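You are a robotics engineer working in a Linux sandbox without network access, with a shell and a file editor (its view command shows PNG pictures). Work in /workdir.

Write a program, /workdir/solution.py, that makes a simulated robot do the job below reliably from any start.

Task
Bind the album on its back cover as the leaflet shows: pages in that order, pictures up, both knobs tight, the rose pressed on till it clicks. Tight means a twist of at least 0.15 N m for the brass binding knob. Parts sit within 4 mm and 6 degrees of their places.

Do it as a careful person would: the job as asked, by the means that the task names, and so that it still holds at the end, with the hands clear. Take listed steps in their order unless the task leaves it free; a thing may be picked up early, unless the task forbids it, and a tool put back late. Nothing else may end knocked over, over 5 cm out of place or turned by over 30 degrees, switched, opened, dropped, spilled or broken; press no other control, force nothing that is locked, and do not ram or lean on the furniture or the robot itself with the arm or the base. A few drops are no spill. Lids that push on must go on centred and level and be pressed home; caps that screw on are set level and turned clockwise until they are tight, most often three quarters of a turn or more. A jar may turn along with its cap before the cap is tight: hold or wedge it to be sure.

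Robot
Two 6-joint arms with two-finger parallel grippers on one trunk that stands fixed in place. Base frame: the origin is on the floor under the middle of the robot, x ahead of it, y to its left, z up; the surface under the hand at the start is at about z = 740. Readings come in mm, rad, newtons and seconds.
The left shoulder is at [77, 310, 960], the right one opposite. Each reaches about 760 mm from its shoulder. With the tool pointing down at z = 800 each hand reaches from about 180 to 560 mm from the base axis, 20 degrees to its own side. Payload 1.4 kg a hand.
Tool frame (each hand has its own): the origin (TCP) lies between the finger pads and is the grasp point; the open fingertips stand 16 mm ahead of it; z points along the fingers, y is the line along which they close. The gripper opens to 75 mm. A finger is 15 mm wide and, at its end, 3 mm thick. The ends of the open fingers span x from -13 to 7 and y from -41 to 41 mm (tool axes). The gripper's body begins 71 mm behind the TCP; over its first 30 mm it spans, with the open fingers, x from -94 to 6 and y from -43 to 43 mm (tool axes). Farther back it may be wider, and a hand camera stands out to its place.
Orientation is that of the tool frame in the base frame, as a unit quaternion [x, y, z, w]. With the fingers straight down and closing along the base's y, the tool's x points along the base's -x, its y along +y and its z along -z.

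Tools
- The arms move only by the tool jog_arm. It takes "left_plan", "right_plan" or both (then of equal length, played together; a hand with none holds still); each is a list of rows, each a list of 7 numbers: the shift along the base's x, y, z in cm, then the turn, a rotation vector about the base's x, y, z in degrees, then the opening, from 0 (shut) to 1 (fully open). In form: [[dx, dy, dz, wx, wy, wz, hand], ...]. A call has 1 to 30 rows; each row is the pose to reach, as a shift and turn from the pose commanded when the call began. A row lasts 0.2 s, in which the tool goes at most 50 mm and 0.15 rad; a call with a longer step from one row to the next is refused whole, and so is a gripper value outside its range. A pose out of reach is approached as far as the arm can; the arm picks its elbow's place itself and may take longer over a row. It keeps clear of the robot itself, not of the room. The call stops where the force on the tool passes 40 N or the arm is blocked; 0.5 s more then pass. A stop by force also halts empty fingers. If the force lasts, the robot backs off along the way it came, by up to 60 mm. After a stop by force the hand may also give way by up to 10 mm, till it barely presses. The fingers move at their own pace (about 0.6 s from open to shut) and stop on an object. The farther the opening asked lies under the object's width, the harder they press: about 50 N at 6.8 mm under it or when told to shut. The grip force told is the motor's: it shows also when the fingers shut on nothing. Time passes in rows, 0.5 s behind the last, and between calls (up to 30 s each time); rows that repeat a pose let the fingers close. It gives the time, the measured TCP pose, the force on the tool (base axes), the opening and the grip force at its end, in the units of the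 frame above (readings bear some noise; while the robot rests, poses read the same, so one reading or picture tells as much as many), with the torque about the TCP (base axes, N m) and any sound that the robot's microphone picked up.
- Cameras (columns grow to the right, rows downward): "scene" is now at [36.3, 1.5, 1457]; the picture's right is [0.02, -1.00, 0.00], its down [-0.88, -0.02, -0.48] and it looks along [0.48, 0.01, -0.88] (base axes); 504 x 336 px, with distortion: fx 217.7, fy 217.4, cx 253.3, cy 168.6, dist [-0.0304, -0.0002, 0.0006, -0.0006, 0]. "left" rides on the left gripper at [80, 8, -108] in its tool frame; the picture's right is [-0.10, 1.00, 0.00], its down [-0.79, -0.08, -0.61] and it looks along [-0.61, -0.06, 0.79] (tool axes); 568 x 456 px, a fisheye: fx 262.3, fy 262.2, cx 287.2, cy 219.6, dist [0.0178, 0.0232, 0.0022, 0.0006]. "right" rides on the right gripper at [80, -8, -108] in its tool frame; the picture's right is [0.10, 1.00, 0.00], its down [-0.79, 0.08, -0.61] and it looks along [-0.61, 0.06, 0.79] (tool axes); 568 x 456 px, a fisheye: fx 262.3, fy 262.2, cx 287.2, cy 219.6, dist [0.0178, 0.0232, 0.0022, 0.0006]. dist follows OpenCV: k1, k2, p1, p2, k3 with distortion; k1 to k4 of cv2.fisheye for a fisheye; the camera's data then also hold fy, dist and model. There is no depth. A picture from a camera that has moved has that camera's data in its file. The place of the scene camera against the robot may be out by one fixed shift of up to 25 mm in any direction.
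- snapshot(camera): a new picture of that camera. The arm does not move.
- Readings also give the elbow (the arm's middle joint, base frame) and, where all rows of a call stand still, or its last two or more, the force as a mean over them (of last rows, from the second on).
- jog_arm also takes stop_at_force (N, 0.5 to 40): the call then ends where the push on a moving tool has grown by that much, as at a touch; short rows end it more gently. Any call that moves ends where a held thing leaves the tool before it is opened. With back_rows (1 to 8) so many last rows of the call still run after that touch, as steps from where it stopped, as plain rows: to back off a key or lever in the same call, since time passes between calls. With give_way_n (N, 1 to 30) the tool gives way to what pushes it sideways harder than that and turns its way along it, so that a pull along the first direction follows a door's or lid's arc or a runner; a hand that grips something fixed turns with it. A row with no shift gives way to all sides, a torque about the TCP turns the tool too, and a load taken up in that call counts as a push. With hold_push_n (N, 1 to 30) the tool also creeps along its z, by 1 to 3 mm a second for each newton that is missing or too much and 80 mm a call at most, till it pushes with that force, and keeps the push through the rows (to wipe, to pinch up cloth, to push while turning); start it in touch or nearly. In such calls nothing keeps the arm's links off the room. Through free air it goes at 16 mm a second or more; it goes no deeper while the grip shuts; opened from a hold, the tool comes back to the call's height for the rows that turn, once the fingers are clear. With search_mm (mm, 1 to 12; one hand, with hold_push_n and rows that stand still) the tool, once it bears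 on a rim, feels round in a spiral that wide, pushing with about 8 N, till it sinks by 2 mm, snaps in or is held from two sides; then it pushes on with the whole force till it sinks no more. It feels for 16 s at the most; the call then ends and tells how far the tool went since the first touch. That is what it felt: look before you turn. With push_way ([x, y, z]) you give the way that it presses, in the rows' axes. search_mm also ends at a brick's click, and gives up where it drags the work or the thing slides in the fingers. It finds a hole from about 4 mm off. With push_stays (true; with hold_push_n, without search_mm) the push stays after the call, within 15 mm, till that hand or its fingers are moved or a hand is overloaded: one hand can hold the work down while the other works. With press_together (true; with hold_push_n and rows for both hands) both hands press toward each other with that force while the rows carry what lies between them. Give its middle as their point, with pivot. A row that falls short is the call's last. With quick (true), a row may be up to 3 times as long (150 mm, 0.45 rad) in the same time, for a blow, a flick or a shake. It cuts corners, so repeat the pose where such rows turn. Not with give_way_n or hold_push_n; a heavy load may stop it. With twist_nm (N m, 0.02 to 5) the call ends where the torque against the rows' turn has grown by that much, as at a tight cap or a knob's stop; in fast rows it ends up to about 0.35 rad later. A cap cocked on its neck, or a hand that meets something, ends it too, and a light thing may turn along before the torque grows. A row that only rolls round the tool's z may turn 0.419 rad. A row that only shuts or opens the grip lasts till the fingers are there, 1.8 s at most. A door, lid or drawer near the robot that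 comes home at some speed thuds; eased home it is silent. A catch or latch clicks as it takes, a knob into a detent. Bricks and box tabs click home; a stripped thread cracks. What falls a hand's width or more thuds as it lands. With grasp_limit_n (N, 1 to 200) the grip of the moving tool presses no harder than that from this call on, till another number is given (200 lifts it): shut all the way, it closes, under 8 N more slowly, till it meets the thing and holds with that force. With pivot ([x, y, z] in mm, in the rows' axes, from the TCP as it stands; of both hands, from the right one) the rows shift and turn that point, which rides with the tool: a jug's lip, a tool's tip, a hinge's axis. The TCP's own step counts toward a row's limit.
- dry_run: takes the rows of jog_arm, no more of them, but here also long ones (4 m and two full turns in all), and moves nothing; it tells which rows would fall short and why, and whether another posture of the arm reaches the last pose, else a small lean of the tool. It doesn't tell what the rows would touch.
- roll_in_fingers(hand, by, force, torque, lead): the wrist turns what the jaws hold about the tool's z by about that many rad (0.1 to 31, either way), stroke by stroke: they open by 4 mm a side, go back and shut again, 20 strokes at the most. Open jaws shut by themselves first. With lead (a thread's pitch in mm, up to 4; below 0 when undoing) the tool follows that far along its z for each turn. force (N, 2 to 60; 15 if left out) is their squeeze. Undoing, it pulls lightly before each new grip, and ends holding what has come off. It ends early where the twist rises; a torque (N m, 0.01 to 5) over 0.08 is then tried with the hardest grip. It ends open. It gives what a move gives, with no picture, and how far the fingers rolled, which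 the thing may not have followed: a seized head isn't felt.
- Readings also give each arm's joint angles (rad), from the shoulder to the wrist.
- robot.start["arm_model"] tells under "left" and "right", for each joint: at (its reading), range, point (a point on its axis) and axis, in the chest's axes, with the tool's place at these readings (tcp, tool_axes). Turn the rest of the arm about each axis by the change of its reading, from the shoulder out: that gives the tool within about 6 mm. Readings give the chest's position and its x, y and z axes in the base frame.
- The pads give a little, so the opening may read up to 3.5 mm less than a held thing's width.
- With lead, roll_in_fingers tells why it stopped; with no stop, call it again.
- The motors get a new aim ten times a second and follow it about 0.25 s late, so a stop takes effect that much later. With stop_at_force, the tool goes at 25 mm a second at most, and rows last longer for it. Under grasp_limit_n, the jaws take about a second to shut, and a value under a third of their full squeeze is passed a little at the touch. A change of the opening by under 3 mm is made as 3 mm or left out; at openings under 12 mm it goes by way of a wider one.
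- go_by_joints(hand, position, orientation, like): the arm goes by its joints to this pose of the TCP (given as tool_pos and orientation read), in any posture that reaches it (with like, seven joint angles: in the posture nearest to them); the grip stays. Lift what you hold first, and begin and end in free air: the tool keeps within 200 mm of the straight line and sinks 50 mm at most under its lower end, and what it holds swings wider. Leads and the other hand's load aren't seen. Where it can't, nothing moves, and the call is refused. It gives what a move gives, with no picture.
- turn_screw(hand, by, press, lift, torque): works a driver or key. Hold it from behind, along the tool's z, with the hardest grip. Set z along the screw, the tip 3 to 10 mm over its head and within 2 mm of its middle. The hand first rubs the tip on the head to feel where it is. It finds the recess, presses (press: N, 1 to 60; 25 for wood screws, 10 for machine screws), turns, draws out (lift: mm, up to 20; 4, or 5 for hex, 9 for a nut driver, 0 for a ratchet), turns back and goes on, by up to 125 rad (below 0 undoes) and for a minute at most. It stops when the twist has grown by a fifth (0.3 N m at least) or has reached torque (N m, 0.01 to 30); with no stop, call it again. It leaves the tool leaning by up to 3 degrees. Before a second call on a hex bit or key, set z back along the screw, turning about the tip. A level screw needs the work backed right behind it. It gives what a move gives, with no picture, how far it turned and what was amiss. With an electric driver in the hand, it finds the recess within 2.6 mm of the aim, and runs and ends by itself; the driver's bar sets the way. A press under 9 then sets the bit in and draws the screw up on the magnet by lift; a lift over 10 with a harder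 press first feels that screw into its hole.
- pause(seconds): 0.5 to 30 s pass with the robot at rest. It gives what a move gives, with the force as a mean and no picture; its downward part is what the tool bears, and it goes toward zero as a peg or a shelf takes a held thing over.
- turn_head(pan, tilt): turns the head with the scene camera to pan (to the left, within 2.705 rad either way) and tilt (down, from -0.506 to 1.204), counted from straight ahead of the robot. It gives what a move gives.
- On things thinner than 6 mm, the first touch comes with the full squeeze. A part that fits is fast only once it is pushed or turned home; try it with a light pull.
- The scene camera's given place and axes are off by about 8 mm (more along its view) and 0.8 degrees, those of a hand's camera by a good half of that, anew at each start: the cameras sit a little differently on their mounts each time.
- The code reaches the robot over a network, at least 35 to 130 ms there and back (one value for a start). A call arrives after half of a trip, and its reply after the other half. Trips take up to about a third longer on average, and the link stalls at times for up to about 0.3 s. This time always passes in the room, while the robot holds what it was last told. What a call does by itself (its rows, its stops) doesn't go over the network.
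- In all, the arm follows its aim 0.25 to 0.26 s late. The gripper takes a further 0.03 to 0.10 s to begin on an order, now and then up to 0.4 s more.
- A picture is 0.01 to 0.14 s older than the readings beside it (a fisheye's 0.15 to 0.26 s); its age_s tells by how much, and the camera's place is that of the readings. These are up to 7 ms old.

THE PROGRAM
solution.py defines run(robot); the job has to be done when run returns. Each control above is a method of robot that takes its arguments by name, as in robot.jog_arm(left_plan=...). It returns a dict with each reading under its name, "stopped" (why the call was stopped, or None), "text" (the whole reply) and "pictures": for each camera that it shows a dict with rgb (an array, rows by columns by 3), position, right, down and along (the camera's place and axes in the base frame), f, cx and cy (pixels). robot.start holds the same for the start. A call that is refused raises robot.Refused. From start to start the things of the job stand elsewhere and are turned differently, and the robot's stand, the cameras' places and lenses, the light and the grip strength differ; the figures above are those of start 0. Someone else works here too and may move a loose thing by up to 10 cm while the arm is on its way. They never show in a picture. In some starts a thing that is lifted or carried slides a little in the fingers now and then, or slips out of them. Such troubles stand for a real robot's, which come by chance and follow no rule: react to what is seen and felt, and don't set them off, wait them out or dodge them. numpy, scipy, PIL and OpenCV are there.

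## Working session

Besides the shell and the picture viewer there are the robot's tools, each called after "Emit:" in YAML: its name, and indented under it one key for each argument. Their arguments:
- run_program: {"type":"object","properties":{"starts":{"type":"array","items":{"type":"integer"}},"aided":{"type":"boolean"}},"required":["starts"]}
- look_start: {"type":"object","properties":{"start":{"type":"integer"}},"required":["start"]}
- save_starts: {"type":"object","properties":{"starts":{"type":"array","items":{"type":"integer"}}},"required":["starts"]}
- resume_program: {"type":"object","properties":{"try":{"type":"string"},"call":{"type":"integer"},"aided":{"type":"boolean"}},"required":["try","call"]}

Start 0 reads:
t: 0.0
left_tool_pos: [269.6, 452.3, 988.9]
left_orientation: [-0.001, 1.0, 0.004, -0.003]
left_force: [0.1, -0.3, -0.1]
left_moment: [-0.04, 0.03, 0.0]
left_gripper_width: 75.0
left_gripper_force: 0.1
left_joint angles: [-0.536, 0.091, 0.0, 1.696, 1.354, 1.581, -0.534]
left_elbow: [98.1, 322.1, 1223.1]
right_tool_pos: [352.2, -177.8, 961.3]
right_orientation: [-0.001, 1.0, 0.002, 0.0]
right_force: [0.2, 0.2, 0.0]
right_moment: [-0.03, -0.01, -0.01]
right_gripper_width: 75.0
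right_gripper_force: 0.0
right_joint angles: [0.347, 0.328, 0.0, 1.515, 1.297, 1.567, 0.346]
right_elbow: [159.0, -264.1, 1210.0]
chest position: [-0.0, -0.0, 959.9]
chest axes: [[1.0, 0.0, 0.0], [0.0, 1.0, 0.0], [0.0, 0.0, 1.0]]
head pan, tilt: [0.019, 1.068]
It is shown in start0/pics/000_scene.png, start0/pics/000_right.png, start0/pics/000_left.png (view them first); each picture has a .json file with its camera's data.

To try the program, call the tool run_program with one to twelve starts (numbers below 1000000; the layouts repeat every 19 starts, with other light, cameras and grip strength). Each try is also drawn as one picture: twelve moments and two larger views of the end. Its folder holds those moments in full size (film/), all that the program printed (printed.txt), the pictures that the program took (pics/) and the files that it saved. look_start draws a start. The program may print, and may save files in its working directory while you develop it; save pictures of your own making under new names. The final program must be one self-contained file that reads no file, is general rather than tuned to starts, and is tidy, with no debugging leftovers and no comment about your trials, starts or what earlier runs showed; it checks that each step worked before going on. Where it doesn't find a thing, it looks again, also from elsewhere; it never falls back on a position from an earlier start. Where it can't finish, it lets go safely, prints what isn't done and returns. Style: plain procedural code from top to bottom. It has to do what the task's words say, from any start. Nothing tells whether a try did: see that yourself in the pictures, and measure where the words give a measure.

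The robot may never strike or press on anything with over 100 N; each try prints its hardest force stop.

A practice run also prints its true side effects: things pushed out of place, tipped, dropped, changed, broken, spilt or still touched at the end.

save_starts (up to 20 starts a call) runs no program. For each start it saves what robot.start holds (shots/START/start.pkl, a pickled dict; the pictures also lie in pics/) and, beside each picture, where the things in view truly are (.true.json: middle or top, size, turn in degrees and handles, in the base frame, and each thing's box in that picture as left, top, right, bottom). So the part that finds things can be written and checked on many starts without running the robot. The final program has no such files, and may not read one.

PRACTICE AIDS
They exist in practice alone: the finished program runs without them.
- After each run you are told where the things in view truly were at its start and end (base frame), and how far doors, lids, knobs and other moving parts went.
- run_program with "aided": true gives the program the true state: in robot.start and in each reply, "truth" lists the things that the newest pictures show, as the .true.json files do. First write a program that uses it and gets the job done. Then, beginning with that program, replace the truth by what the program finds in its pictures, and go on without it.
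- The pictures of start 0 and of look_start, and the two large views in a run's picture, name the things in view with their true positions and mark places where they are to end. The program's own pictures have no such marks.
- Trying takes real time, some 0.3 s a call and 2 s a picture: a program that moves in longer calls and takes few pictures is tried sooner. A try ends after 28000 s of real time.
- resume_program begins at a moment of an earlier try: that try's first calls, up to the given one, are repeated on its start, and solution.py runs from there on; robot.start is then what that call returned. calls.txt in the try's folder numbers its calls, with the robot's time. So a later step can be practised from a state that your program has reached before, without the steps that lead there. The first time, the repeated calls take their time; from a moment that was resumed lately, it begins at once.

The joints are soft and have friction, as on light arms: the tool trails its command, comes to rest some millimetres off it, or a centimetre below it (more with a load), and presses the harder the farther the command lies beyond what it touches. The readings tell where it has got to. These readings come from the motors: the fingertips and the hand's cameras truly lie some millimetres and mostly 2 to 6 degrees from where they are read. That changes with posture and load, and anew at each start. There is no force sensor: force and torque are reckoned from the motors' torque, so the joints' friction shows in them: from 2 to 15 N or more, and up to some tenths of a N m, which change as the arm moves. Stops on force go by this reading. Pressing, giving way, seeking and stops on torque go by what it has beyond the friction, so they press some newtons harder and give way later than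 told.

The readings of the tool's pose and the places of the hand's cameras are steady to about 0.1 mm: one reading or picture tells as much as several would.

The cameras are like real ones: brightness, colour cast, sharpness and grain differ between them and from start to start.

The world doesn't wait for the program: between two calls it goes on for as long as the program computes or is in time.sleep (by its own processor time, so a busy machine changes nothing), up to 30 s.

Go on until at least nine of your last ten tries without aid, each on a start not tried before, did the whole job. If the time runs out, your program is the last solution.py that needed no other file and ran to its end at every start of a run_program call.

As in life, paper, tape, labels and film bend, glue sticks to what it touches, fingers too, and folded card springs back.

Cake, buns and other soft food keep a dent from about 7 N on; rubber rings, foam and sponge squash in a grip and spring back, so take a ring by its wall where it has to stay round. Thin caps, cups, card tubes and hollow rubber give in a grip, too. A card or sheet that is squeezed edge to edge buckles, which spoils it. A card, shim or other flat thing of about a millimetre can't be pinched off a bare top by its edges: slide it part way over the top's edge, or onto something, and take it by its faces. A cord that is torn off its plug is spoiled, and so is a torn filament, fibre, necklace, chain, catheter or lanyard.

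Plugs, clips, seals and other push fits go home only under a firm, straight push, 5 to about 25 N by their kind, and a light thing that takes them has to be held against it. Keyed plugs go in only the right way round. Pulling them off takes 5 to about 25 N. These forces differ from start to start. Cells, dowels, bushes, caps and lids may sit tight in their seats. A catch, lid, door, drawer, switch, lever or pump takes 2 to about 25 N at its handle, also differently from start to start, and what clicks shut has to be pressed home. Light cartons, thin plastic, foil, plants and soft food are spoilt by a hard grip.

```bash
cd /workdir; ls -laR . | head -50; cat start0/pics/*.json; nproc; free -g; python3 -c "import cv2, scipy, numpy; print(cv2.__version__, scipy.__version__, numpy.__version__)"
```

```text
.:
total 16
drwxr-xr-x  4 agent agent 4096 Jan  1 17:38 .
drwxr-xr-x 22 root  root  4096 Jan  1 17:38 ..
drwxr-xr-x  2 agent agent 4096 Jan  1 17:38 pics
drwxr-xr-x  3 agent agent 4096 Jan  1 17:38 start0

./pics:
total 8
drwxr-xr-x 2 agent agent 4096 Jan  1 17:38 .
drwxr-xr-x 4 agent agent 4096 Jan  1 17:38 ..

./start0:
total 12
drwxr-xr-x 3 agent agent 4096 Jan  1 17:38 .
drwxr-xr-x 4 agent agent 4096 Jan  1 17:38 ..
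drwxr-xr-x 2 agent agent 4096 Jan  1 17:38 pics

./start0/pics:
total 960
drwxr-xr-x 2 agent agent   4096 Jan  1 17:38 .
drwxr-xr-x 3 agent agent   4096 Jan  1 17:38 ..
-rw-r--r-- 1 agent agent    271 Jan  1  1970 000_left.json
-rw-r--r-- 1 agent agent 339450 Jan  1  1970 000_left.png
-rw-r--r-- 1 agent agent    270 Jan  1  1970 000_right.json
-rw-r--r-- 1 agent agent 387321 Jan  1  1970 000_right.png
-rw-r--r-- 1 agent agent    273 Jan  1  1970 000_scene.json
-rw-r--r-- 1 agent agent 231447 Jan  1  1970 000_scene.png
{"position": [191.2, 458.6, 1098.0], "right": [0.096, 0.9953, 0.0076], "down": [0.7904, -0.0808, 0.6072], "along": [0.6051, -0.0523, -0.7945], "f": 262.3, "cx": 287.2, "cy": 219.6, "fy": 262.2, "dist": [0.0178, 0.0232, 0.0022, 0.0006], "model": "fisheye", "age_s": 0.195}{"position": [271.6, -186.3, 1069.1], "right": [-0.099, 0.995, 0.0035], "down": [0.7871, 0.0762, 0.6121], "along": [0.6089, 0.0634, -0.7907], "f": 262.3, "cx": 287.2, "cy": 219.6, "fy": 262.2, "dist": [0.0178, 0.0232, 0.0022, 0.0006], "model": "fisheye", "age_s": 0.218}{"position": [36.3, 1.5, 1457.0], "right": [0.0185, -0.9998, 0.0], "down": [-0.8762, -0.0162, -0.4816], "along": [0.4815, 0.0089, -0.8764], "f": 217.7, "cx": 253.3, "cy": 168.6, "fy": 217.4, "dist": [-0.0304, -0.0002, 0.0006, -0.0006, 0], "model": "radial", "age_s": 0.016}2
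               total        used        free      shared  buff/cache   available
Mem:               3           0           3           0           0           3
Swap:              0           0           0
4.12.0 1.16.1 2.3.5
```

View /workdir/start0/pics/000_scene.png

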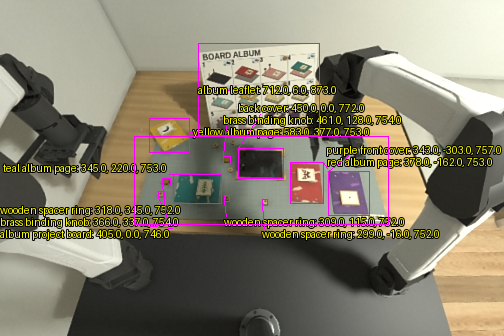

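View /workdir/start0/pics/000_right.png

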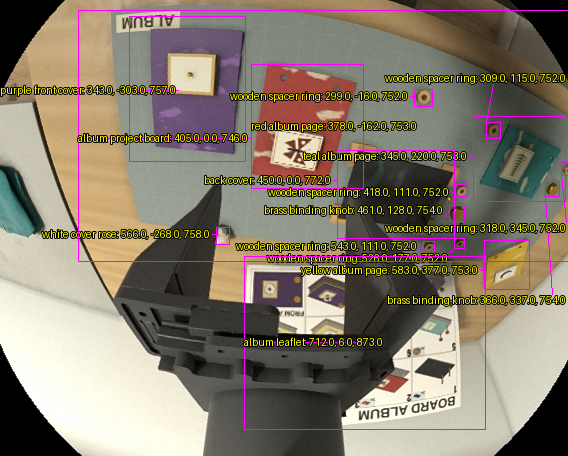

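View /workdir/start0/pics/000_left.png

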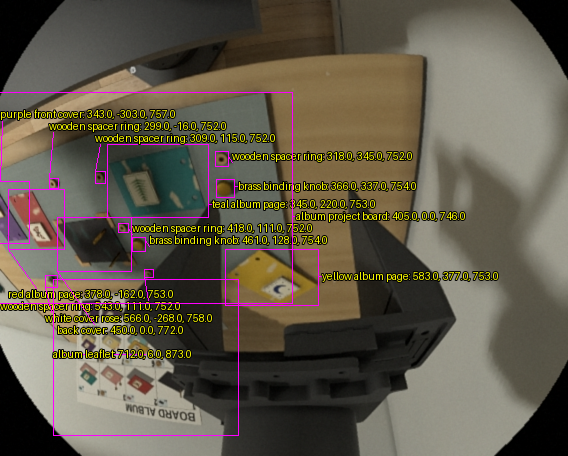

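Emit:
save_starts:
  starts: [0,1,2,3,4,5,6,7,8,9,10,11,12,13,14,15,16,17,18]

```text
shots/0: start.pkl, pics/000_scene.true.json, pics/000_right.true.json, pics/000_left.true.json
shots/1: start.pkl, pics/000_scene.true.json, pics/000_right.true.json, pics/000_left.true.json
shots/2: start.pkl, pics/000_scene.true.json, pics/000_right.true.json, pics/000_left.true.json
shots/3: start.pkl, pics/000_scene.true.json, pics/000_right.true.json, pics/000_left.true.json
shots/4: start.pkl, pics/000_scene.true.json, pics/000_right.true.json, pics/000_left.true.json
shots/5: start.pkl, pics/000_scene.true.json, pics/000_right.true.json, pics/000_left.true.json
shots/6: start.pkl, pics/000_scene.true.json, pics/000_right.true.json, pics/000_left.true.json
shots/7: start.pkl, pics/000_scene.true.json, pics/000_right.true.json, pics/000_left.true.json
shots/8: start.pkl, pics/000_scene.true.json, pics/000_right.true.json, pics/000_left.true.json
shots/9: start.pkl, pics/000_scene.true.json, pics/000_right.true.json, pics/000_left.true.json
shots/10: start.pkl, pics/000_scene.true.json, pics/000_right.true.json, pics/000_left.true.json
shots/11: start.pkl, pics/000_scene.true.json, pics/000_right.true.json, pics/000_left.true.json
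shots/12: start.pkl, pics/000_scene.true.json, pics/000_right.true.json, pics/000_left.true.json
shots/13: start.pkl, pics/000_scene.true.json, pics/000_right.true.json, pics/000_left.true.json
shots/14: start.pkl, pics/000_scene.true.json, pics/000_right.true.json, pics/000_left.true.json
shots/15: start.pkl, pics/000_scene.true.json, pics/000_right.true.json, pics/000_left.true.json
shots/16: start.pkl, pics/000_scene.true.json, pics/000_right.true.json, pics/000_left.true.json
shots/17: start.pkl, pics/000_scene.true.json, pics/000_right.true.json, pics/000_left.true.json
shots/18: start.pkl, pics/000_scene.true.json, pics/000_right.true.json, pics/000_left.true.json
```

Emit:
look_start:
  start: 1

```text
t: 0.0
left_tool_pos: [266.5, 62.9, 962.0]
left_orientation: [0.001, 1.0, -0.001, 0.003]
left_force: [0.6, 0.5, -0.9]
left_moment: [0.0, 0.01, 0.02]
left_gripper_width: 75.0
left_gripper_force: 0.0
left_joint angles: [0.759, 0.276, 0.0, 1.581, 1.279, 1.574, 0.757]
left_elbow: [126.1, 237.1, 1214.1]
right_tool_pos: [325.5, -224.0, 962.0]
right_orientation: [-0.001, 1.0, 0.003, 0.004]
right_force: [-0.4, 0.2, 0.0]
right_moment: [0.0, 0.0, 0.02]
right_gripper_width: 75.0
right_gripper_force: 0.1
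right_joint angles: [0.237, 0.169, 0.0, 1.71, 1.25, 1.566, 0.237]
right_elbow: [123.0, -284.9, 1220.0]
chest position: [-0.0, 0.2, 959.9]
chest axes: [[1.0, 0.0, 0.0], [0.0, 1.0, 0.0], [0.0, 0.0, 1.0]]
head pan, tilt: [-0.206, 1.14]
pictures: runs/002_start1/pics/000_scene.png, runs/002_start1/pics/000_right.png, runs/002_start1/pics/000_left.png
```

```bash
cd /workdir; cat shots/0/pics/000_scene.true.json; echo; ls shots/0/pics; python3 -c "
import pickle
s=pickle.load(open('shots/0/start.pkl','rb'))
for k,v in s.items():
    if k=='pictures':
        for c,p in v.items():
            print(c,{kk:(vv if kk!='rgb' else vv.shape) for kk,vv in p.items()})
    else: print(k,repr(v))
"
```

```text
{"time_s": 0.0, "things": [{"name": "red album page", "centre": [378.0, -162.0, 753.0], "size": [152.0, 108.0, 11.0], "yaw": -2.0, "tilt": 0, "foot_top_z": [748.0, 759.0], "box": [290, 162, 323, 203]}, {"name": "wooden spacer ring", "centre": [318.0, 345.0, 752.0], "size": [18.0, 18.0, 8.0], "yaw": -37.0, "tilt": 0, "foot_top_z": [748.0, 756.0], "box": [158, 191, 164, 197]}, {"name": "wooden spacer ring", "centre": [418.0, 111.0, 752.0], "size": [18.0, 18.0, 8.0], "yaw": -129.0, "tilt": 0, "foot_top_z": [748.0, 756.0]}, {"name": "teal album page", "centre": [345.0, 220.0, 753.0], "size": [152.0, 108.0, 11.0], "yaw": -90.0, "tilt": 0, "foot_top_z": [748.0, 759.0], "box": [173, 174, 221, 203]}, {"name": "wooden spacer ring", "centre": [526.0, 177.0, 752.0], "size": [18.0, 18.0, 8.0], "yaw": 176.0, "tilt": 0, "foot_top_z": [748.0, 756.0]}, {"name": "wooden spacer ring", "centre": [309.0, 115.0, 752.0], "size": [18.0, 18.0, 8.0], "yaw": 72.0, "tilt": 0, "foot_top_z": [748.0, 756.0], "box": [224, 195, 229, 201]}, {"name": "yellow album page", "centre": [583.0, 377.0, 753.0], "size":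 [152.0, 108.0, 11.0], "yaw": 39.0, "tilt": 5, "foot_top_z": [740.0, 765.0], "box": [149, 118, 189, 152]}, {"name": "wooden spacer ring", "centre": [543.0, 111.0, 752.0], "size": [18.0, 18.0, 8.0], "yaw": 146.0, "tilt": 0, "foot_top_z": [748.0, 756.0]}, {"name": "wooden spacer ring", "centre": [299.0, -16.0, 752.0], "size": [18.0, 18.0, 8.0], "yaw": 69.0, "tilt": 0, "foot_top_z": [748.0, 756.0], "box": [262, 199, 267, 205]}, {"name": "purple front cover", "centre": [343.0, -303.0, 757.0], "size": [160.0, 115.0, 18.0], "yaw": 180.0, "tilt": 0, "foot_top_z": [748.0, 766.0], "box": [328, 171, 369, 215]}, {"name": "brass binding knob", "centre": [366.0, 337.0, 754.0], "size": [25.0, 25.0, 12.0], "yaw": -141.0, "tilt": 0, "foot_top_z": [748.0, 760.0], "box": [162, 178, 170, 185]}, {"name": "brass binding knob", "centre": [461.0, 128.0, 754.0], "size": [25.0, 25.0, 12.0], "yaw": 51.0, "tilt": 0, "foot_top_z": [748.0, 760.0], "box": [223, 156, 230, 163]}, {"name": "white cover rose", "centre": [566.0, -268.0, 758.0], "size": [35.0, 35.0, 20.0], "yaw": 95.0, "tilt": 0, "foot_top_z": [748.0, 767.0]}, {"name": "album project board", "centre": [405.0, 0.0, 746.0], "size": [840.0, 340.0, 12.0], "yaw": -90.0, "tilt": 0, "foot_top_z": [740.0, 752.0], "box": [134, 136, 388, 224]}, {"name": "back cover", "centre": [450.0, 0.0, 772.0], "size": [160.0, 115.0, 49.0], "yaw": -90.0, "tilt": 0, "foot_top_z": [748.0, 797.0], "box": [238, 148, 283, 178]}, {"name": "album leaflet", "centre": [712.0, 6.0, 873.0], "size": [420.0, 193.0, 265.0], "yaw": -81.0, "tilt": 0, "foot_top_z": [740.0, 1005.0], "box": [198, 43, 319, 135]}]}
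000_left.json
000_left.png
000_left.true.json
000_right.json
000_right.png
000_right.true.json
000_scene.json
000_scene.png
000_scene.true.json
stopped None
text 't: 0.0\nleft_tool_pos: [269.6, 452.3, 988.9]\nleft_orientation: [-0.001, 1.0, 0.004, -0.003]\nleft_force: [0.1, -0.3, -0.1]\nleft_moment: [-0.04, 0.03, 0.0]\nleft_gripper_width: 75.0\nleft_gripper_force: 0.1\nleft_joint angles: [-0.536, 0.091, 0.0, 1.696, 1.354, 1.581, -0.534]\nleft_elbow: [98.1, 322.1, 1223.1]\nright_tool_pos: [352.2, -177.8, 961.3]\nright_orientation: [-0.001, 1.0, 0.002, 0.0]\nright_force: [0.2, 0.2, 0.0]\nright_moment: [-0.03, -0.01, -0.01]\nright_gripper_width: 75.0\nright_gripper_force: 0.0\nright_joint angles: [0.347, 0.328, 0.0, 1.515, 1.297, 1.567, 0.346]\nright_elbow: [159.0, -264.1, 1210.0]\nchest position: [-0.0, -0.0, 959.9]\nchest axes: [[1.0, 0.0, 0.0], [0.0, 1.0, 0.0], [0.0, 0.0, 1.0]]\nhead pan, tilt: [0.019, 1.068]'
t 0.0
left_tool_pos [269.6, 452.3, 988.9]
left_orientation [-0.001, 1.0, 0.004, -0.003]
left_force [0.1, -0.3, -0.1]
left_moment [-0.04, 0.03, 0.0]
left_gripper_width 75.0
left_gripper_force 0.1
left_joint angles [-0.536, 0.091, 0.0, 1.696, 1.354, 1.581, -0.534]
left_elbow [98.1, 322.1, 1223.1]
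right_tool_pos [352.2, -177.8, 961.3]
right_orientation [-0.001, 1.0, 0.002, 0.0]
right_force [0.2, 0.2, 0.0]
right_moment [-0.03, -0.01, -0.01]
right_gripper_width 75.0
right_gripper_force 0.0
right_joint angles [0.347, 0.328, 0.0, 1.515, 1.297, 1.567, 0.346]
right_elbow [159.0, -264.1, 1210.0]
chest position [-0.0, -0.0, 959.9]
chest axes [[1.0, 0.0, 0.0], [0.0, 1.0, 0.0], [0.0, 0.0, 1.0]]
head pan, tilt [0.019, 1.068]
scene {'position': array([  36.3,    1.5, 1457. ]), 'right': array([ 0.0185, -0.9998,  0.    ]), 'down': array([-0.8762, -0.0162, -0.4816]), 'along': array([ 0.4815,  0.0089, -0.8764]), 'f': 217.7, 'cx': 253.3, 'cy': 168.6, 'fy': 217.4, 'dist': array([-0.0304, -0.0002,  0.0006, -0.0006,  0.    ]), 'model': 'radial', 'age_s': 0.016, 'rgb': (336, 504, 3)}
right {'position': array([ 271.6, -186.3, 1069.1]), 'right': array([-0.099 ,  0.995 ,  0.0035]), 'down': array([0.7871, 0.0762, 0.6121]), 'along': array([ 0.6089,  0.0634, -0.7907]), 'f': 262.3, 'cx': 287.2, 'cy': 219.6, 'fy': 262.2, 'dist': array([0.0178, 0.0232, 0.0022, 0.0006]), 'model': 'fisheye', 'age_s': 0.218, 'rgb': (456, 568, 3)}
left {'position': array([ 191.2,  458.6, 1098. ]), 'right': array([0.096 , 0.9953, 0.0076]), 'down': array([ 0.7904, -0.0808,  0.6072]), 'along': array([ 0.6051, -0.0523, -0.7945]), 'f': 262.3, 'cx': 287.2, 'cy': 219.6, 'fy': 262.2, 'dist': array([0.0178, 0.0232, 0.0022, 0.0006]), 'model': 'fisheye', 'age_s': 0.195, 'rgb': (456, 568, 3)}
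arm_model {'left': {'at': [-0.53529, 0.08988, 0.0, 1.69716, 1.35438, 1.58074, -0.53407], 'range': [[-2.58309, 3.01942], [-1.53589, 2.05949], [0.0, 0.0], [0.03491, 3.05433], [-1.53589, 1.53589], [0.03491, 3.10669], [-2.05949, 2.05949]], 'point': [[60.0, 300.0, -40.9], [77.2, 310.2, 0.0], [77.2, 310.2, 0.0], [97.6, 322.3, 262.9], [314.5, 450.9, 269.0], [348.5, 471.1, 195.0], [314.3, 451.2, 159.7]], 'axis': [[0.0, 0.0, -1.0], [-0.5101, 0.8601, 0.0], [0.0, 0.0, 0.0], [-0.5101, 0.8601, 0.0], [-0.5101, 0.8601, 0.0], [0.8601, 0.5101, 0.0001], [0.0051, -0.0086, 1.0]], 'slides': [False, False, False, False, False, False, False], 'tcp': [269.7, 452.3, 28.9], 'tool_axes': [[-1.0, -0.0012, 0.005], [-0.0012, 1.0, 0.0086], [-0.0051, 0.0086, -1.0]]}, 'right': {'at': [0.34697, 0.32899, 0.0, 1.51477, 1.29661, 1.56713, 0.3461], 'range': [[-2.58309, 3.01942], [-1.53589, 2.05949], [0.0, 0.0], [0.03491, 3.05433], [-1.53589, 1.53589], [0.03491, 3.10669], [-2.05949, 2.05949]], 'point': [[60.0, -300.0, -40.9], [78.8, -293.2, 0.0], [78.8, -293.2, 0.0], [159.0, -264.2, 249.8], [396.1, -178.4, 241.6], [433.3, -165.0, 167.7], [396.2, -178.3, 132.3]], 'axis': [[0.0, 0.0, 1.0], [-0.3401, 0.9404, 0.0], [0.0, 0.0, 0.0], [-0.3401, 0.9404, 0.0], [-0.3401, 0.9404, 0.0], [-0.9404, -0.3401, -0.0014], [0.0, 0.004, -1.0]], 'slides': [False, False, False, False, False, False, False], 'tcp': [352.2, -177.8, 1.3], 'tool_axes': [[-1.0, -0.001, 0.0], [-0.001, 1.0, 0.004], [0.0, 0.004, -1.0]]}}
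```

View /workdir/runs/002_start1/pics/000_scene.png

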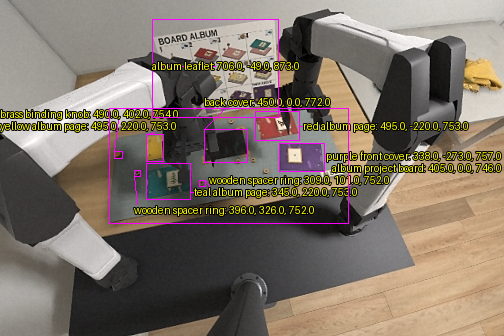

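```bash
cd /workdir; cat > lst.py <<'E'
import json,glob
for s in range(19):
    th={}
    for c in ['scene','left','right']:
        for t in json.load(open(f'shots/{s}/pics/000_{c}.true.json'))['things']:
            th[(t['name'],tuple(t['centre']))]=t
    print('== start',s)
    for k in sorted(th):
        t=th[k]; print('  ',t['name'],t['centre'],t['size'],'yaw',t['yaw'],'tilt',t['tilt'],t['foot_top_z'],{kk:vv for kk,vv in t.items() if kk not in('name','centre','size','yaw','tilt','foot_top_z','box')} or '')
E
python3 lst.py | sed 's/\.0//g' | head -130
python3 -c "
from PIL import Image
ims=[Image.open(f'shots/{s}/pics/000_scene.png') for s in range(19)]
W,H=504,336
for k in range(2):
    sh=Image.new('RGB',(W*3,H*4))
    for i,im in enumerate(ims[k*12:k*12+12]): sh.paste(im,((i%3)*W,(i//3)*H))
    sh.save(f'pics/sheet{k}.png')
im=ims[0].crop((130,30,400,230)).resize((1350,1000),Image.LANCZOS); im.save('pics/z0.png')
"
```

```text
== start 0
   album leaflet [712, 6, 873] [420, 193, 265] yaw -81 tilt 0 [740, 1005] 
   album project board [405, 0, 746] [840, 340, 12] yaw -90 tilt 0 [740, 752] 
   back cover [450, 0, 772] [160, 115, 49] yaw -90 tilt 0 [748, 797] 
   brass binding knob [366, 337, 754] [25, 25, 12] yaw -141 tilt 0 [748, 760] 
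   brass binding knob [461, 128, 754] [25, 25, 12] yaw 51 tilt 0 [748, 760] 
   purple front cover [343, -303, 757] [160, 115, 18] yaw 180 tilt 0 [748, 766] 
   red album page [378, -162, 753] [152, 108, 11] yaw -2 tilt 0 [748, 759] 
   teal album page [345, 220, 753] [152, 108, 11] yaw -90 tilt 0 [748, 759] 
   white cover rose [566, -268, 758] [35, 35, 20] yaw 95 tilt 0 [748, 767] 
   wooden spacer ring [299, -16, 752] [18, 18, 8] yaw 69 tilt 0 [748, 756] 
   wooden spacer ring [309, 115, 752] [18, 18, 8] yaw 72 tilt 0 [748, 756] 
   wooden spacer ring [318, 345, 752] [18, 18, 8] yaw -37 tilt 0 [748, 756] 
   wooden spacer ring [418, 111, 752] [18, 18, 8] yaw -129 tilt 0 [748, 756] 
   wooden spacer ring [526, 177, 752] [18, 18, 8] yaw 176 tilt 0 [748, 756] 
   wooden spacer ring [543, 111, 752] [18, 18, 8] yaw 146 tilt 0 [748, 756] 
   yellow album page [583, 377, 753] [152, 108, 11] yaw 39 tilt 5 [740, 765] 
== start 1
   album leaflet [706, -49, 873] [420, 193, 265] yaw -88 tilt 0 [740, 1005] 
   album project board [405, 0, 746] [840, 340, 12] yaw -90 tilt 0 [740, 752] 
   back cover [450, 0, 772] [160, 115, 49] yaw -90 tilt 0 [748, 797] 
   brass binding knob [490, 402, 754] [25, 25, 12] yaw -25 tilt 0 [748, 760] 
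   brass binding knob [539, 96, 754] [25, 25, 12] yaw 110 tilt 0 [748, 760] 
   purple front cover [338, -273, 757] [160, 115, 18] yaw 76 tilt 0 [748, 766] 
   red album page [495, -220, 753] [152, 108, 11] yaw -90 tilt 0 [748, 759] 
   teal album page [345, 220, 753] [152, 108, 11] yaw -90 tilt 0 [748, 759] 
   white cover rose [508, -393, 758] [35, 35, 20] yaw 85 tilt 0 [748, 767] 
   wooden spacer ring [306, -131, 752] [18, 18, 8] yaw -163 tilt 0 [748, 756] 
   wooden spacer ring [309, 101, 752] [18, 18, 8] yaw 68 tilt 0 [748, 756] 
   wooden spacer ring [360, -95, 752] [18, 18, 8] yaw -135 tilt 0 [748, 756] 
   wooden spacer ring [366, -39, 752] [18, 18, 8] yaw -108 tilt 0 [748, 756] 
   wooden spacer ring [396, 326, 752] [18, 18, 8] yaw -126 tilt 0 [748, 756] 
   wooden spacer ring [549, -44, 752] [18, 18, 8] yaw 86 tilt 0 [748, 756] 
   yellow album page [495, 220, 753] [152, 108, 11] yaw -90 tilt 0 [748, 759] 
== start 2
   album leaflet [732, -103, 873] [420, 193, 265] yaw -92 tilt 0 [740, 1005] 
   album project board [455, 0, 746] [840, 340, 12] yaw -90 tilt 0 [740, 752] 
   back cover [500, 0, 772] [160, 115, 49] yaw -90 tilt 0 [748, 797] 
   brass binding knob [440, 404, 754] [25, 25, 12] yaw 95 tilt 0 [748, 760] 
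   brass binding knob [598, 93, 754] [25, 25, 12] yaw 128 tilt 0 [748, 760] 
   purple front cover [396, -249, 757] [160, 115, 18] yaw -91 tilt 0 [748, 766] 
   red album page [545, -220, 753] [152, 108, 11] yaw -90 tilt 0 [748, 759] 
   teal album page [395, 220, 753] [152, 108, 11] yaw -90 tilt 0 [748, 759] 
   white cover rose [557, -419, 758] [35, 35, 20] yaw 72 tilt 0 [748, 768] 
   wooden spacer ring [341, -70, 752] [18, 18, 8] yaw 150 tilt 0 [748, 756] 
   wooden spacer ring [376, 119, 752] [18, 18, 8] yaw 99 tilt 0 [748, 756] 
   wooden spacer ring [396, -141, 752] [18, 18, 8] yaw -88 tilt 0 [748, 756] 
   wooden spacer ring [425, -363, 752] [18, 18, 8] yaw 103 tilt 0 [748, 756] 
   wooden spacer ring [429, 339, 752] [18, 18, 8] yaw -159 tilt 0 [748, 756] 
   wooden spacer ring [453, 114, 752] [18, 18, 8] yaw -74 tilt 0 [748, 756] 
   yellow album page [602, 407, 753] [152, 108, 11] yaw -97 tilt 0 [748, 759] 
== start 3
   album project board [455, 0, 746] [840, 340, 12] yaw -90 tilt 0 [740, 752] 
   back cover [500, 0, 772] [160, 115, 49] yaw -90 tilt 0 [748, 797] 
   brass binding knob [511, 376, 754] [25, 25, 12] yaw 158 tilt 0 [748, 760] 
   brass binding knob [588, 351, 754] [25, 25, 12] yaw 59 tilt 0 [748, 760] 
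   purple front cover [401, -294, 757] [160, 115, 18] yaw -96 tilt 0 [748, 766] 
   red album page [545, -220, 753] [152, 108, 11] yaw -90 tilt 0 [748, 759] 
   teal album page [396, 307, 753] [152, 108, 11] yaw -97 tilt 0 [748, 759] 
   white cover rose [558, -353, 758] [35, 35, 20] yaw -153 tilt 0 [748, 767] 
   wooden spacer ring [323, 73, 752] [18, 18, 8] yaw -103 tilt 0 [748, 756] 
   wooden spacer ring [333, -177, 752] [18, 18, 8] yaw -69 tilt 0 [748, 756] 
   wooden spacer ring [351, -86, 752] [18, 18, 8] yaw -161 tilt 0 [748, 756] 
   wooden spacer ring [398, 62, 752] [18, 18, 8] yaw 109 tilt 0 [748, 756] 
   wooden spacer ring [419, -81, 752] [18, 18, 8] yaw -91 tilt 0 [748, 756] 
   wooden spacer ring [596, -37, 752] [18, 18, 8] yaw -169 tilt 0 [748, 756] 
   yellow album page [545, 220, 753] [152, 108, 11] yaw -90 tilt 0 [748, 759] 
== start 4
   album project board [455, 0, 746] [840, 340, 12] yaw -90 tilt 0 [740, 752] 
   back cover [500, 0, 772] [160, 115, 49] yaw -90 tilt 0 [748, 797] 
   brass binding knob [534, 418, 754] [25, 25, 12] yaw -77 tilt 0 [748, 760] 
   brass binding knob [564, 147, 754] [25, 25, 12] yaw -103 tilt 0 [748, 760] 
   purple front cover [395, -220, 757] [160, 115, 18] yaw -90 tilt 0 [748, 766] 
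   red album page [558, -178, 753] [152, 108, 11] yaw -90 tilt 0 [748, 759] 
   teal album page [395, 220, 753] [152, 108, 11] yaw -90 tilt 0 [748, 759] 
   white cover rose [392, -364, 758] [35, 35, 20] yaw 145 tilt 0 [748, 767] 
   wooden spacer ring [329, -39, 752] [18, 18, 8] yaw -105 tilt 0 [748, 756] 
   wooden spacer ring [341, 106, 752] [18, 18, 8] yaw 126 tilt 0 [748, 756] 
   wooden spacer ring [347, 10, 752] [18, 18, 8] yaw -54 tilt 0 [748, 756] 
   wooden spacer ring [422, 107, 752] [18, 18, 8] yaw -19 tilt 0 [748, 756] 
   wooden spacer ring [446, -104, 752] [18, 18, 8] yaw 178 tilt 0 [748, 756] 
   wooden spacer ring [480, -227, 752] [18, 18, 8] yaw 93 tilt 0 [748, 756] 
   yellow album page [635, 317, 752] [152, 108, 11] yaw 77 tilt 6 [740, 765] 
== start 5
   album leaflet [642, 102, 873] [420, 193, 265] yaw -89 tilt 0 [740, 1005] 
   album project board [355, 100, 746] [840, 340, 12] yaw -90 tilt 0 [740, 752] 
   back cover [400, 100, 772] [160, 115, 49] yaw -90 tilt 0 [748, 797] 
   brass binding knob [438, 527, 751] [25, 25, 12] yaw 59 tilt 27 [738, 764] 
   brass binding knob [524, 503, 754] [25, 25, 12] yaw 91 tilt 0 [748, 760] 
   purple front cover [280, -94, 757] [160, 115, 18] yaw -87 tilt 0 [748, 766] 
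   red album page [492, -206, 753] [152, 108, 11] yaw -95 tilt 0 [748, 759] 
   teal album page [295, 320, 753] [152, 108, 11] yaw -90 tilt 0 [748, 759] 
   white cover rose [468, -335, 752] [35, 35, 20] yaw -163 tilt 45 [729, 775] 
   wooden spacer ring [245, 56, 752] [18, 18, 8] yaw 73 tilt 0 [748, 756] 
   wooden spacer ring [252, 192, 752] [18, 18, 8] yaw 55 tilt 0 [748, 756] 
   wooden spacer ring [311, 80, 752] [18, 18, 8] yaw -16 tilt 0 [748, 756] 
   wooden spacer ring [380, -63, 752] [18, 18, 8] yaw 23 tilt 0 [748, 756] 
   wooden spacer ring [381, -279, 752] [18, 18, 8] yaw 173 tilt 0 [748, 756] 
   wooden spacer ring [479, 203, 752] [18, 18, 8] yaw 90 tilt 0 [748, 756] 
   yellow album page [445, 320, 753] [152, 108, 11] yaw -90 tilt 0 [748, 759] 
== start 6
   album leaflet [726, -32, 873] [420, 193, 265] yaw -90 tilt 0 [740, 1005] 
   album project board [455, 50, 746] [840, 340, 12] yaw -90 tilt 0 [740, 752] 
   back cover [500, 50, 772] [160, 115, 49] yaw -90 tilt 0 [748, 797] 
   brass binding knob [513, 415, 754] [25, 25, 12] yaw -18 tilt 0 [748, 760] 
   brass binding knob [621, 406, 754] [25, 25, 12] yaw -142 tilt 0 [748, 760] 
   purple front cover [432, -359, 757] [160, 115, 18] yaw -40 tilt 0 [748, 766] 
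   red album page [545, -170, 753] [152, 108, 11] yaw -90 tilt 0 [748, 759] 
   teal album page [395, 270, 753] [152, 108, 11] yaw -90 tilt 0 [748, 759] 
   white cover rose [592, -279, 758] [35, 35, 20] yaw -9 tilt 0 [748, 767] 
   wooden spacer ring [352, -121, 752] [18, 18, 8] yaw -128 tilt 0 [748, 756] 
   wooden spacer ring [382, 72, 752] [18, 18, 8] yaw 127 tilt 0 [748, 756] 
   wooden spacer ring [401, -204, 752] [18, 18, 8] yaw -52 tilt 0 [748, 756] 
   wooden spacer ring [402, 142, 752] [18, 18, 8] yaw -76 tilt 0 [748, 756] 
   wooden spacer ring [430, -138, 752] [18, 18, 8] yaw -56 tilt 0 [748, 756] 
   wooden spacer ring [594, 149, 752] [18, 18, 8] yaw -33 tilt 0 [748, 756] 
   yellow album page [545, 270, 753] [152, 108, 11] yaw -90 tilt 0 [748, 759] 
== start 7
   album leaflet [653, 146, 873] [420, 193, 265] yaw -96 tilt 0 [740, 1005] 
   album project board [355, 150, 746] [840, 340, 12] yaw -90 tilt 0 [740, 752] 
   back cover [400, 150, 772] [160, 115, 49] yaw -90 tilt 0 [748, 797] 
   brass binding knob [473, 538, 754] [25, 25, 12] yaw -77 tilt 0 [748, 760] 
   brass binding knob [531, 579, 750] [25, 25, 12] yaw 44 tilt 22 [739, 761] 
   purple front cover [295, -70, 757] [160, 115, 18] yaw -90 tilt 0 [748, 766] 
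   red album page [507, -173, 753] [152, 108, 11] yaw 92 tilt 0 [748, 759] 
   teal album page [295, 370, 753] [152, 108, 11] yaw -90 tilt 0 [748, 759] 
   white cover rose [411, -244, 758] [35, 35, 20] yaw -24 tilt 0 [748, 767] 
   wooden spacer ring [224, 146, 752] [18, 18, 8] yaw -171 tilt 0 [748, 756] 
   wooden spacer ring [245, 263, 752] [18, 18, 8] yaw 72 tilt 0 [748, 756] 
   wooden spacer ring [262, 63, 752] [18, 18, 8] yaw 84 tilt 0 [748, 756] Exception ignored on flushing sys.stdout:
BrokenPipeError: [Errno 32] Broken pipe
```

View /workdir/pics/sheet0.png

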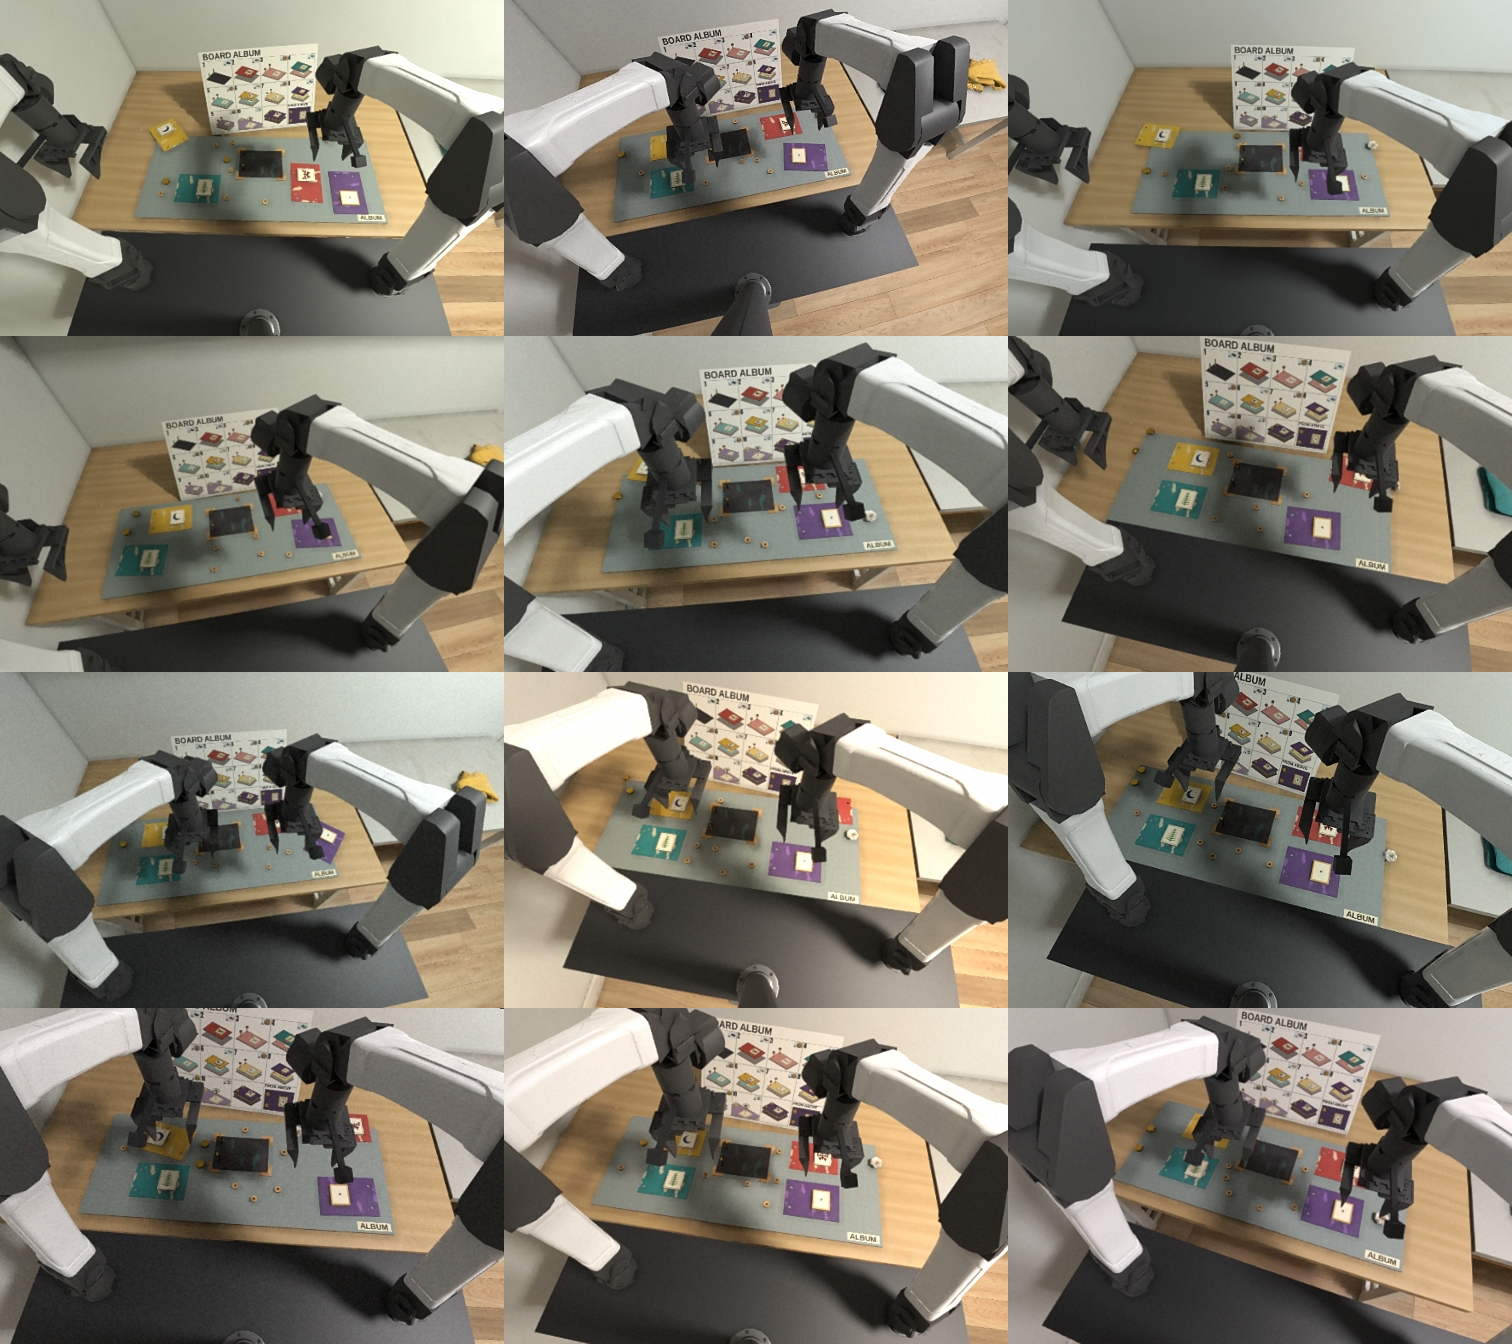

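View /workdir/pics/z0.png

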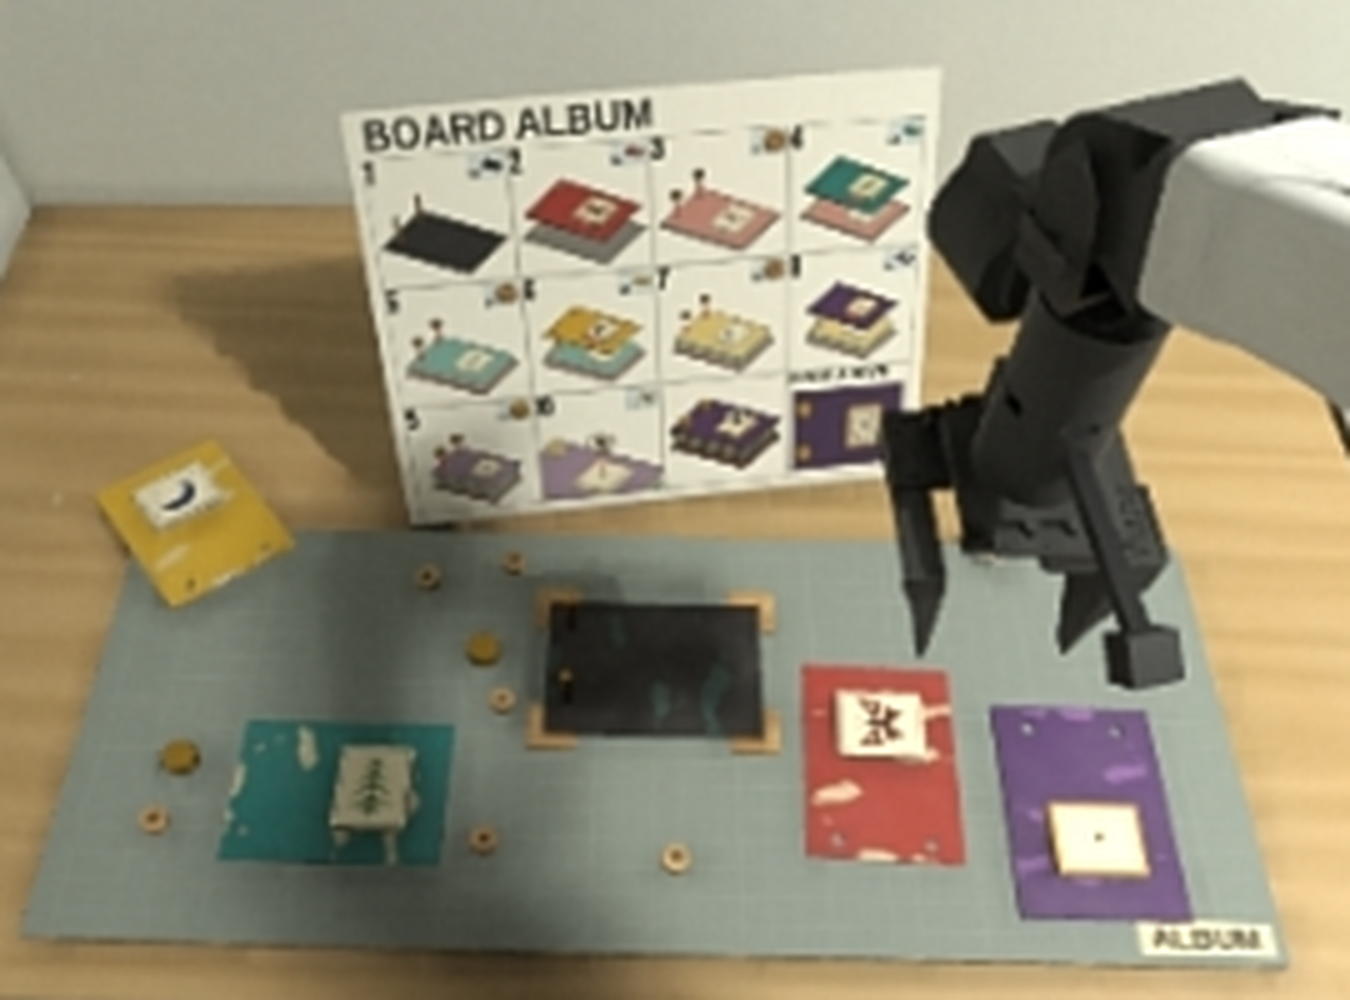

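```bash
cd /workdir; cat > lst2.py <<'E'
import json,glob
for s in range(19):
    th={}
    for c in ['scene','left','right']:
        for t in json.load(open(f'shots/{s}/pics/000_{c}.true.json'))['things']:
            th[(t['name'],tuple(t['centre']))]=t
    out=[]
    for k in sorted(th):
        t=th[k]; n=t['name'].split()
        nm={'album leaflet':'leaf','album project board':'mat','back cover':'back','brass binding knob':'K','wooden spacer ring':'r','white cover rose':'rose'}.get(t['name'],n[0])
        c=t['centre']
        o=f"{nm}({c[0]:.0f},{c[1]:.0f}"
        if nm not in('K','r','rose'): o+=f",y{t['yaw']:.0f}"
        if t['tilt']: o+=f",T{t['tilt']},z{t['foot_top_z'][0]:.0f}-{t['foot_top_z'][1]:.0f}"
        elif t['foot_top_z'][0]!=748 and nm not in('leaf','mat'): o+=f",z{t['foot_top_z'][0]:.0f}"
        out.append(o+')')
    print(s,' '.join(out))
E
python3 lst2.py
```

```text
0 leaf(712,6,y-81) mat(405,0,y-90) back(450,0,y-90) K(366,337) K(461,128) purple(343,-303,y180) red(378,-162,y-2) teal(345,220,y-90) rose(566,-268) r(299,-16) r(309,115) r(318,345) r(418,111) r(526,177) r(543,111) yellow(583,377,y39,T5,z740-765)
1 leaf(706,-49,y-88) mat(405,0,y-90) back(450,0,y-90) K(490,402) K(539,96) purple(338,-273,y76) red(495,-220,y-90) teal(345,220,y-90) rose(508,-393) r(306,-131) r(309,101) r(360,-95) r(366,-39) r(396,326) r(549,-44) yellow(495,220,y-90)
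2 leaf(732,-103,y-92) mat(455,0,y-90) back(500,0,y-90) K(440,404) K(598,93) purple(396,-249,y-91) red(545,-220,y-90) teal(395,220,y-90) rose(557,-419) r(341,-70) r(376,119) r(396,-141) r(425,-363) r(429,339) r(453,114) yellow(602,407,y-97)
3 mat(455,0,y-90) back(500,0,y-90) K(511,376) K(588,351) purple(401,-294,y-96) red(545,-220,y-90) teal(396,307,y-97) rose(558,-353) r(323,73) r(333,-177) r(351,-86) r(398,62) r(419,-81) r(596,-37) yellow(545,220,y-90)
4 mat(455,0,y-90) back(500,0,y-90) K(534,418) K(564,147) purple(395,-220,y-90) red(558,-178,y-90) teal(395,220,y-90) rose(392,-364) r(329,-39) r(341,106) r(347,10) r(422,107) r(446,-104) r(480,-227) yellow(635,317,y77,T6,z740-765)
5 leaf(642,102,y-89) mat(355,100,y-90) back(400,100,y-90) K(438,527,T27,z738-764) K(524,503) purple(280,-94,y-87) red(492,-206,y-95) teal(295,320,y-90) rose(468,-335,T45,z729-775) r(245,56) r(252,192) r(311,80) r(380,-63) r(381,-279) r(479,203) yellow(445,320,y-90)
6 leaf(726,-32,y-90) mat(455,50,y-90) back(500,50,y-90) K(513,415) K(621,406) purple(432,-359,y-40) red(545,-170,y-90) teal(395,270,y-90) rose(592,-279) r(352,-121) r(382,72) r(401,-204) r(402,142) r(430,-138) r(594,149) yellow(545,270,y-90)
7 leaf(653,146,y-96) mat(355,150,y-90) back(400,150,y-90) K(473,538) K(531,579,T22,z739-761) purple(295,-70,y-90) red(507,-173,y92) teal(295,370,y-90) rose(411,-244) r(224,146) r(245,263) r(262,63) r(298,186) r(300,246) r(480,208) yellow(445,370,y-90)
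8 leaf(664,185,y-97) mat(355,150,y-90) back(400,150,y-90) K(445,547) K(499,549) purple(295,-70,y-90) red(445,-70,y-90) teal(295,370,y-90) rose(399,-284,z740) r(263,209) r(281,48) r(295,259) r(299,144) r(338,485) r(427,263) yellow(445,370,y-90)
9 leaf(720,91,y-96) mat(405,50,y-90) back(450,50,y-90) K(403,166) K(475,162) purple(335,-254,y92) red(574,-269,y-89) teal(345,270,y-90) rose(535,-112) r(307,4) r(340,-60) r(342,58) r(442,402) r(461,-75) r(535,45) yellow(483,281,y77)
10 leaf(706,69,y-95) mat(405,100,y-90) back(450,100,y-90) K(464,438) K(589,362,z740) purple(345,-120,y-90) red(495,-120,y-90) teal(345,320,y-90) rose(499,-314) r(309,10) r(363,475) r(367,76) r(377,207) r(391,-10) r(497,-6) yellow(495,320,y-90)
11 mat(455,150,y-90) back(500,150,y-90) K(406,551) K(487,553) purple(395,-70,y-90) red(545,-70,y-90) teal(395,370,y-90) rose(408,-200) r(335,125) r(349,222) r(367,35) r(394,249) r(434,257) r(496,35) yellow(545,370,y-90)
12 leaf(701,109,y-97) mat(405,200,y-90) back(450,200,y-90) K(342,554) K(581,462,T30,z738-765) purple(342,14,y95) red(495,-20,y-90) teal(345,420,y-90) rose(518,-188) r(291,189) r(303,-102) r(310,309) r(332,201) r(507,86) r(545,267) yellow(495,420,y-90)
13 leaf(700,109,y-85) mat(405,100,y-90) back(450,100,y-90) K(400,451) K(633,371,z740) purple(356,-129,y86) red(566,-284,y92) teal(348,340,y91) rose(414,-252) r(305,57) r(339,188) r(344,144) r(349,89) r(395,-17) r(542,104) yellow(495,320,y-90)
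14 leaf(658,11,y-88) mat(355,50,y-90) back(400,50,y-90) K(279,152) K(498,427) purple(295,-170,y-90) red(445,-170,y-90) teal(303,296,y-107) rose(410,-344) r(286,12) r(302,-52) r(310,94) r(323,156) r(358,154) r(495,1) yellow(445,270,y-90)
15 mat(505,50,y-90) back(550,50,y-90) K(417,143) K(508,163) purple(445,-211,y-74) red(595,-170,y-90) teal(433,339,y-75) rose(591,-336) r(388,-58) r(411,225) r(424,78) r(465,53) r(548,180) r(649,115) yellow(643,371,y12)
16 leaf(690,118,y-86) mat(405,100,y-90) back(450,100,y-90) K(300,287) K(383,245) purple(347,-204,y-77) red(495,-120,y-90) teal(329,396,y83) rose(463,-332,z740) r(273,82) r(274,8) r(278,-57) r(325,-13) r(328,190) r(354,57) yellow(495,320,y-90)
17 leaf(655,57,y-95) mat(355,50,y-90) back(400,50,y-90) K(300,389) K(319,468) purple(295,-170,y-90) red(513,-305,y57) teal(295,270,y-90) rose(351,-340) r(224,-59) r(269,163) r(346,163) r(395,-151) r(447,161) r(471,-56) yellow(445,270,y-90)
18 mat(405,0,y-90) back(450,0,y-90) K(530,384) K(539,340) purple(352,-269,y104) red(551,-283,y178) teal(345,220,y-90) rose(529,-435,T45,z729-775) r(294,119) r(309,-107) r(345,320) r(407,108) r(445,118) r(446,-113) yellow(495,220,y-90)
```

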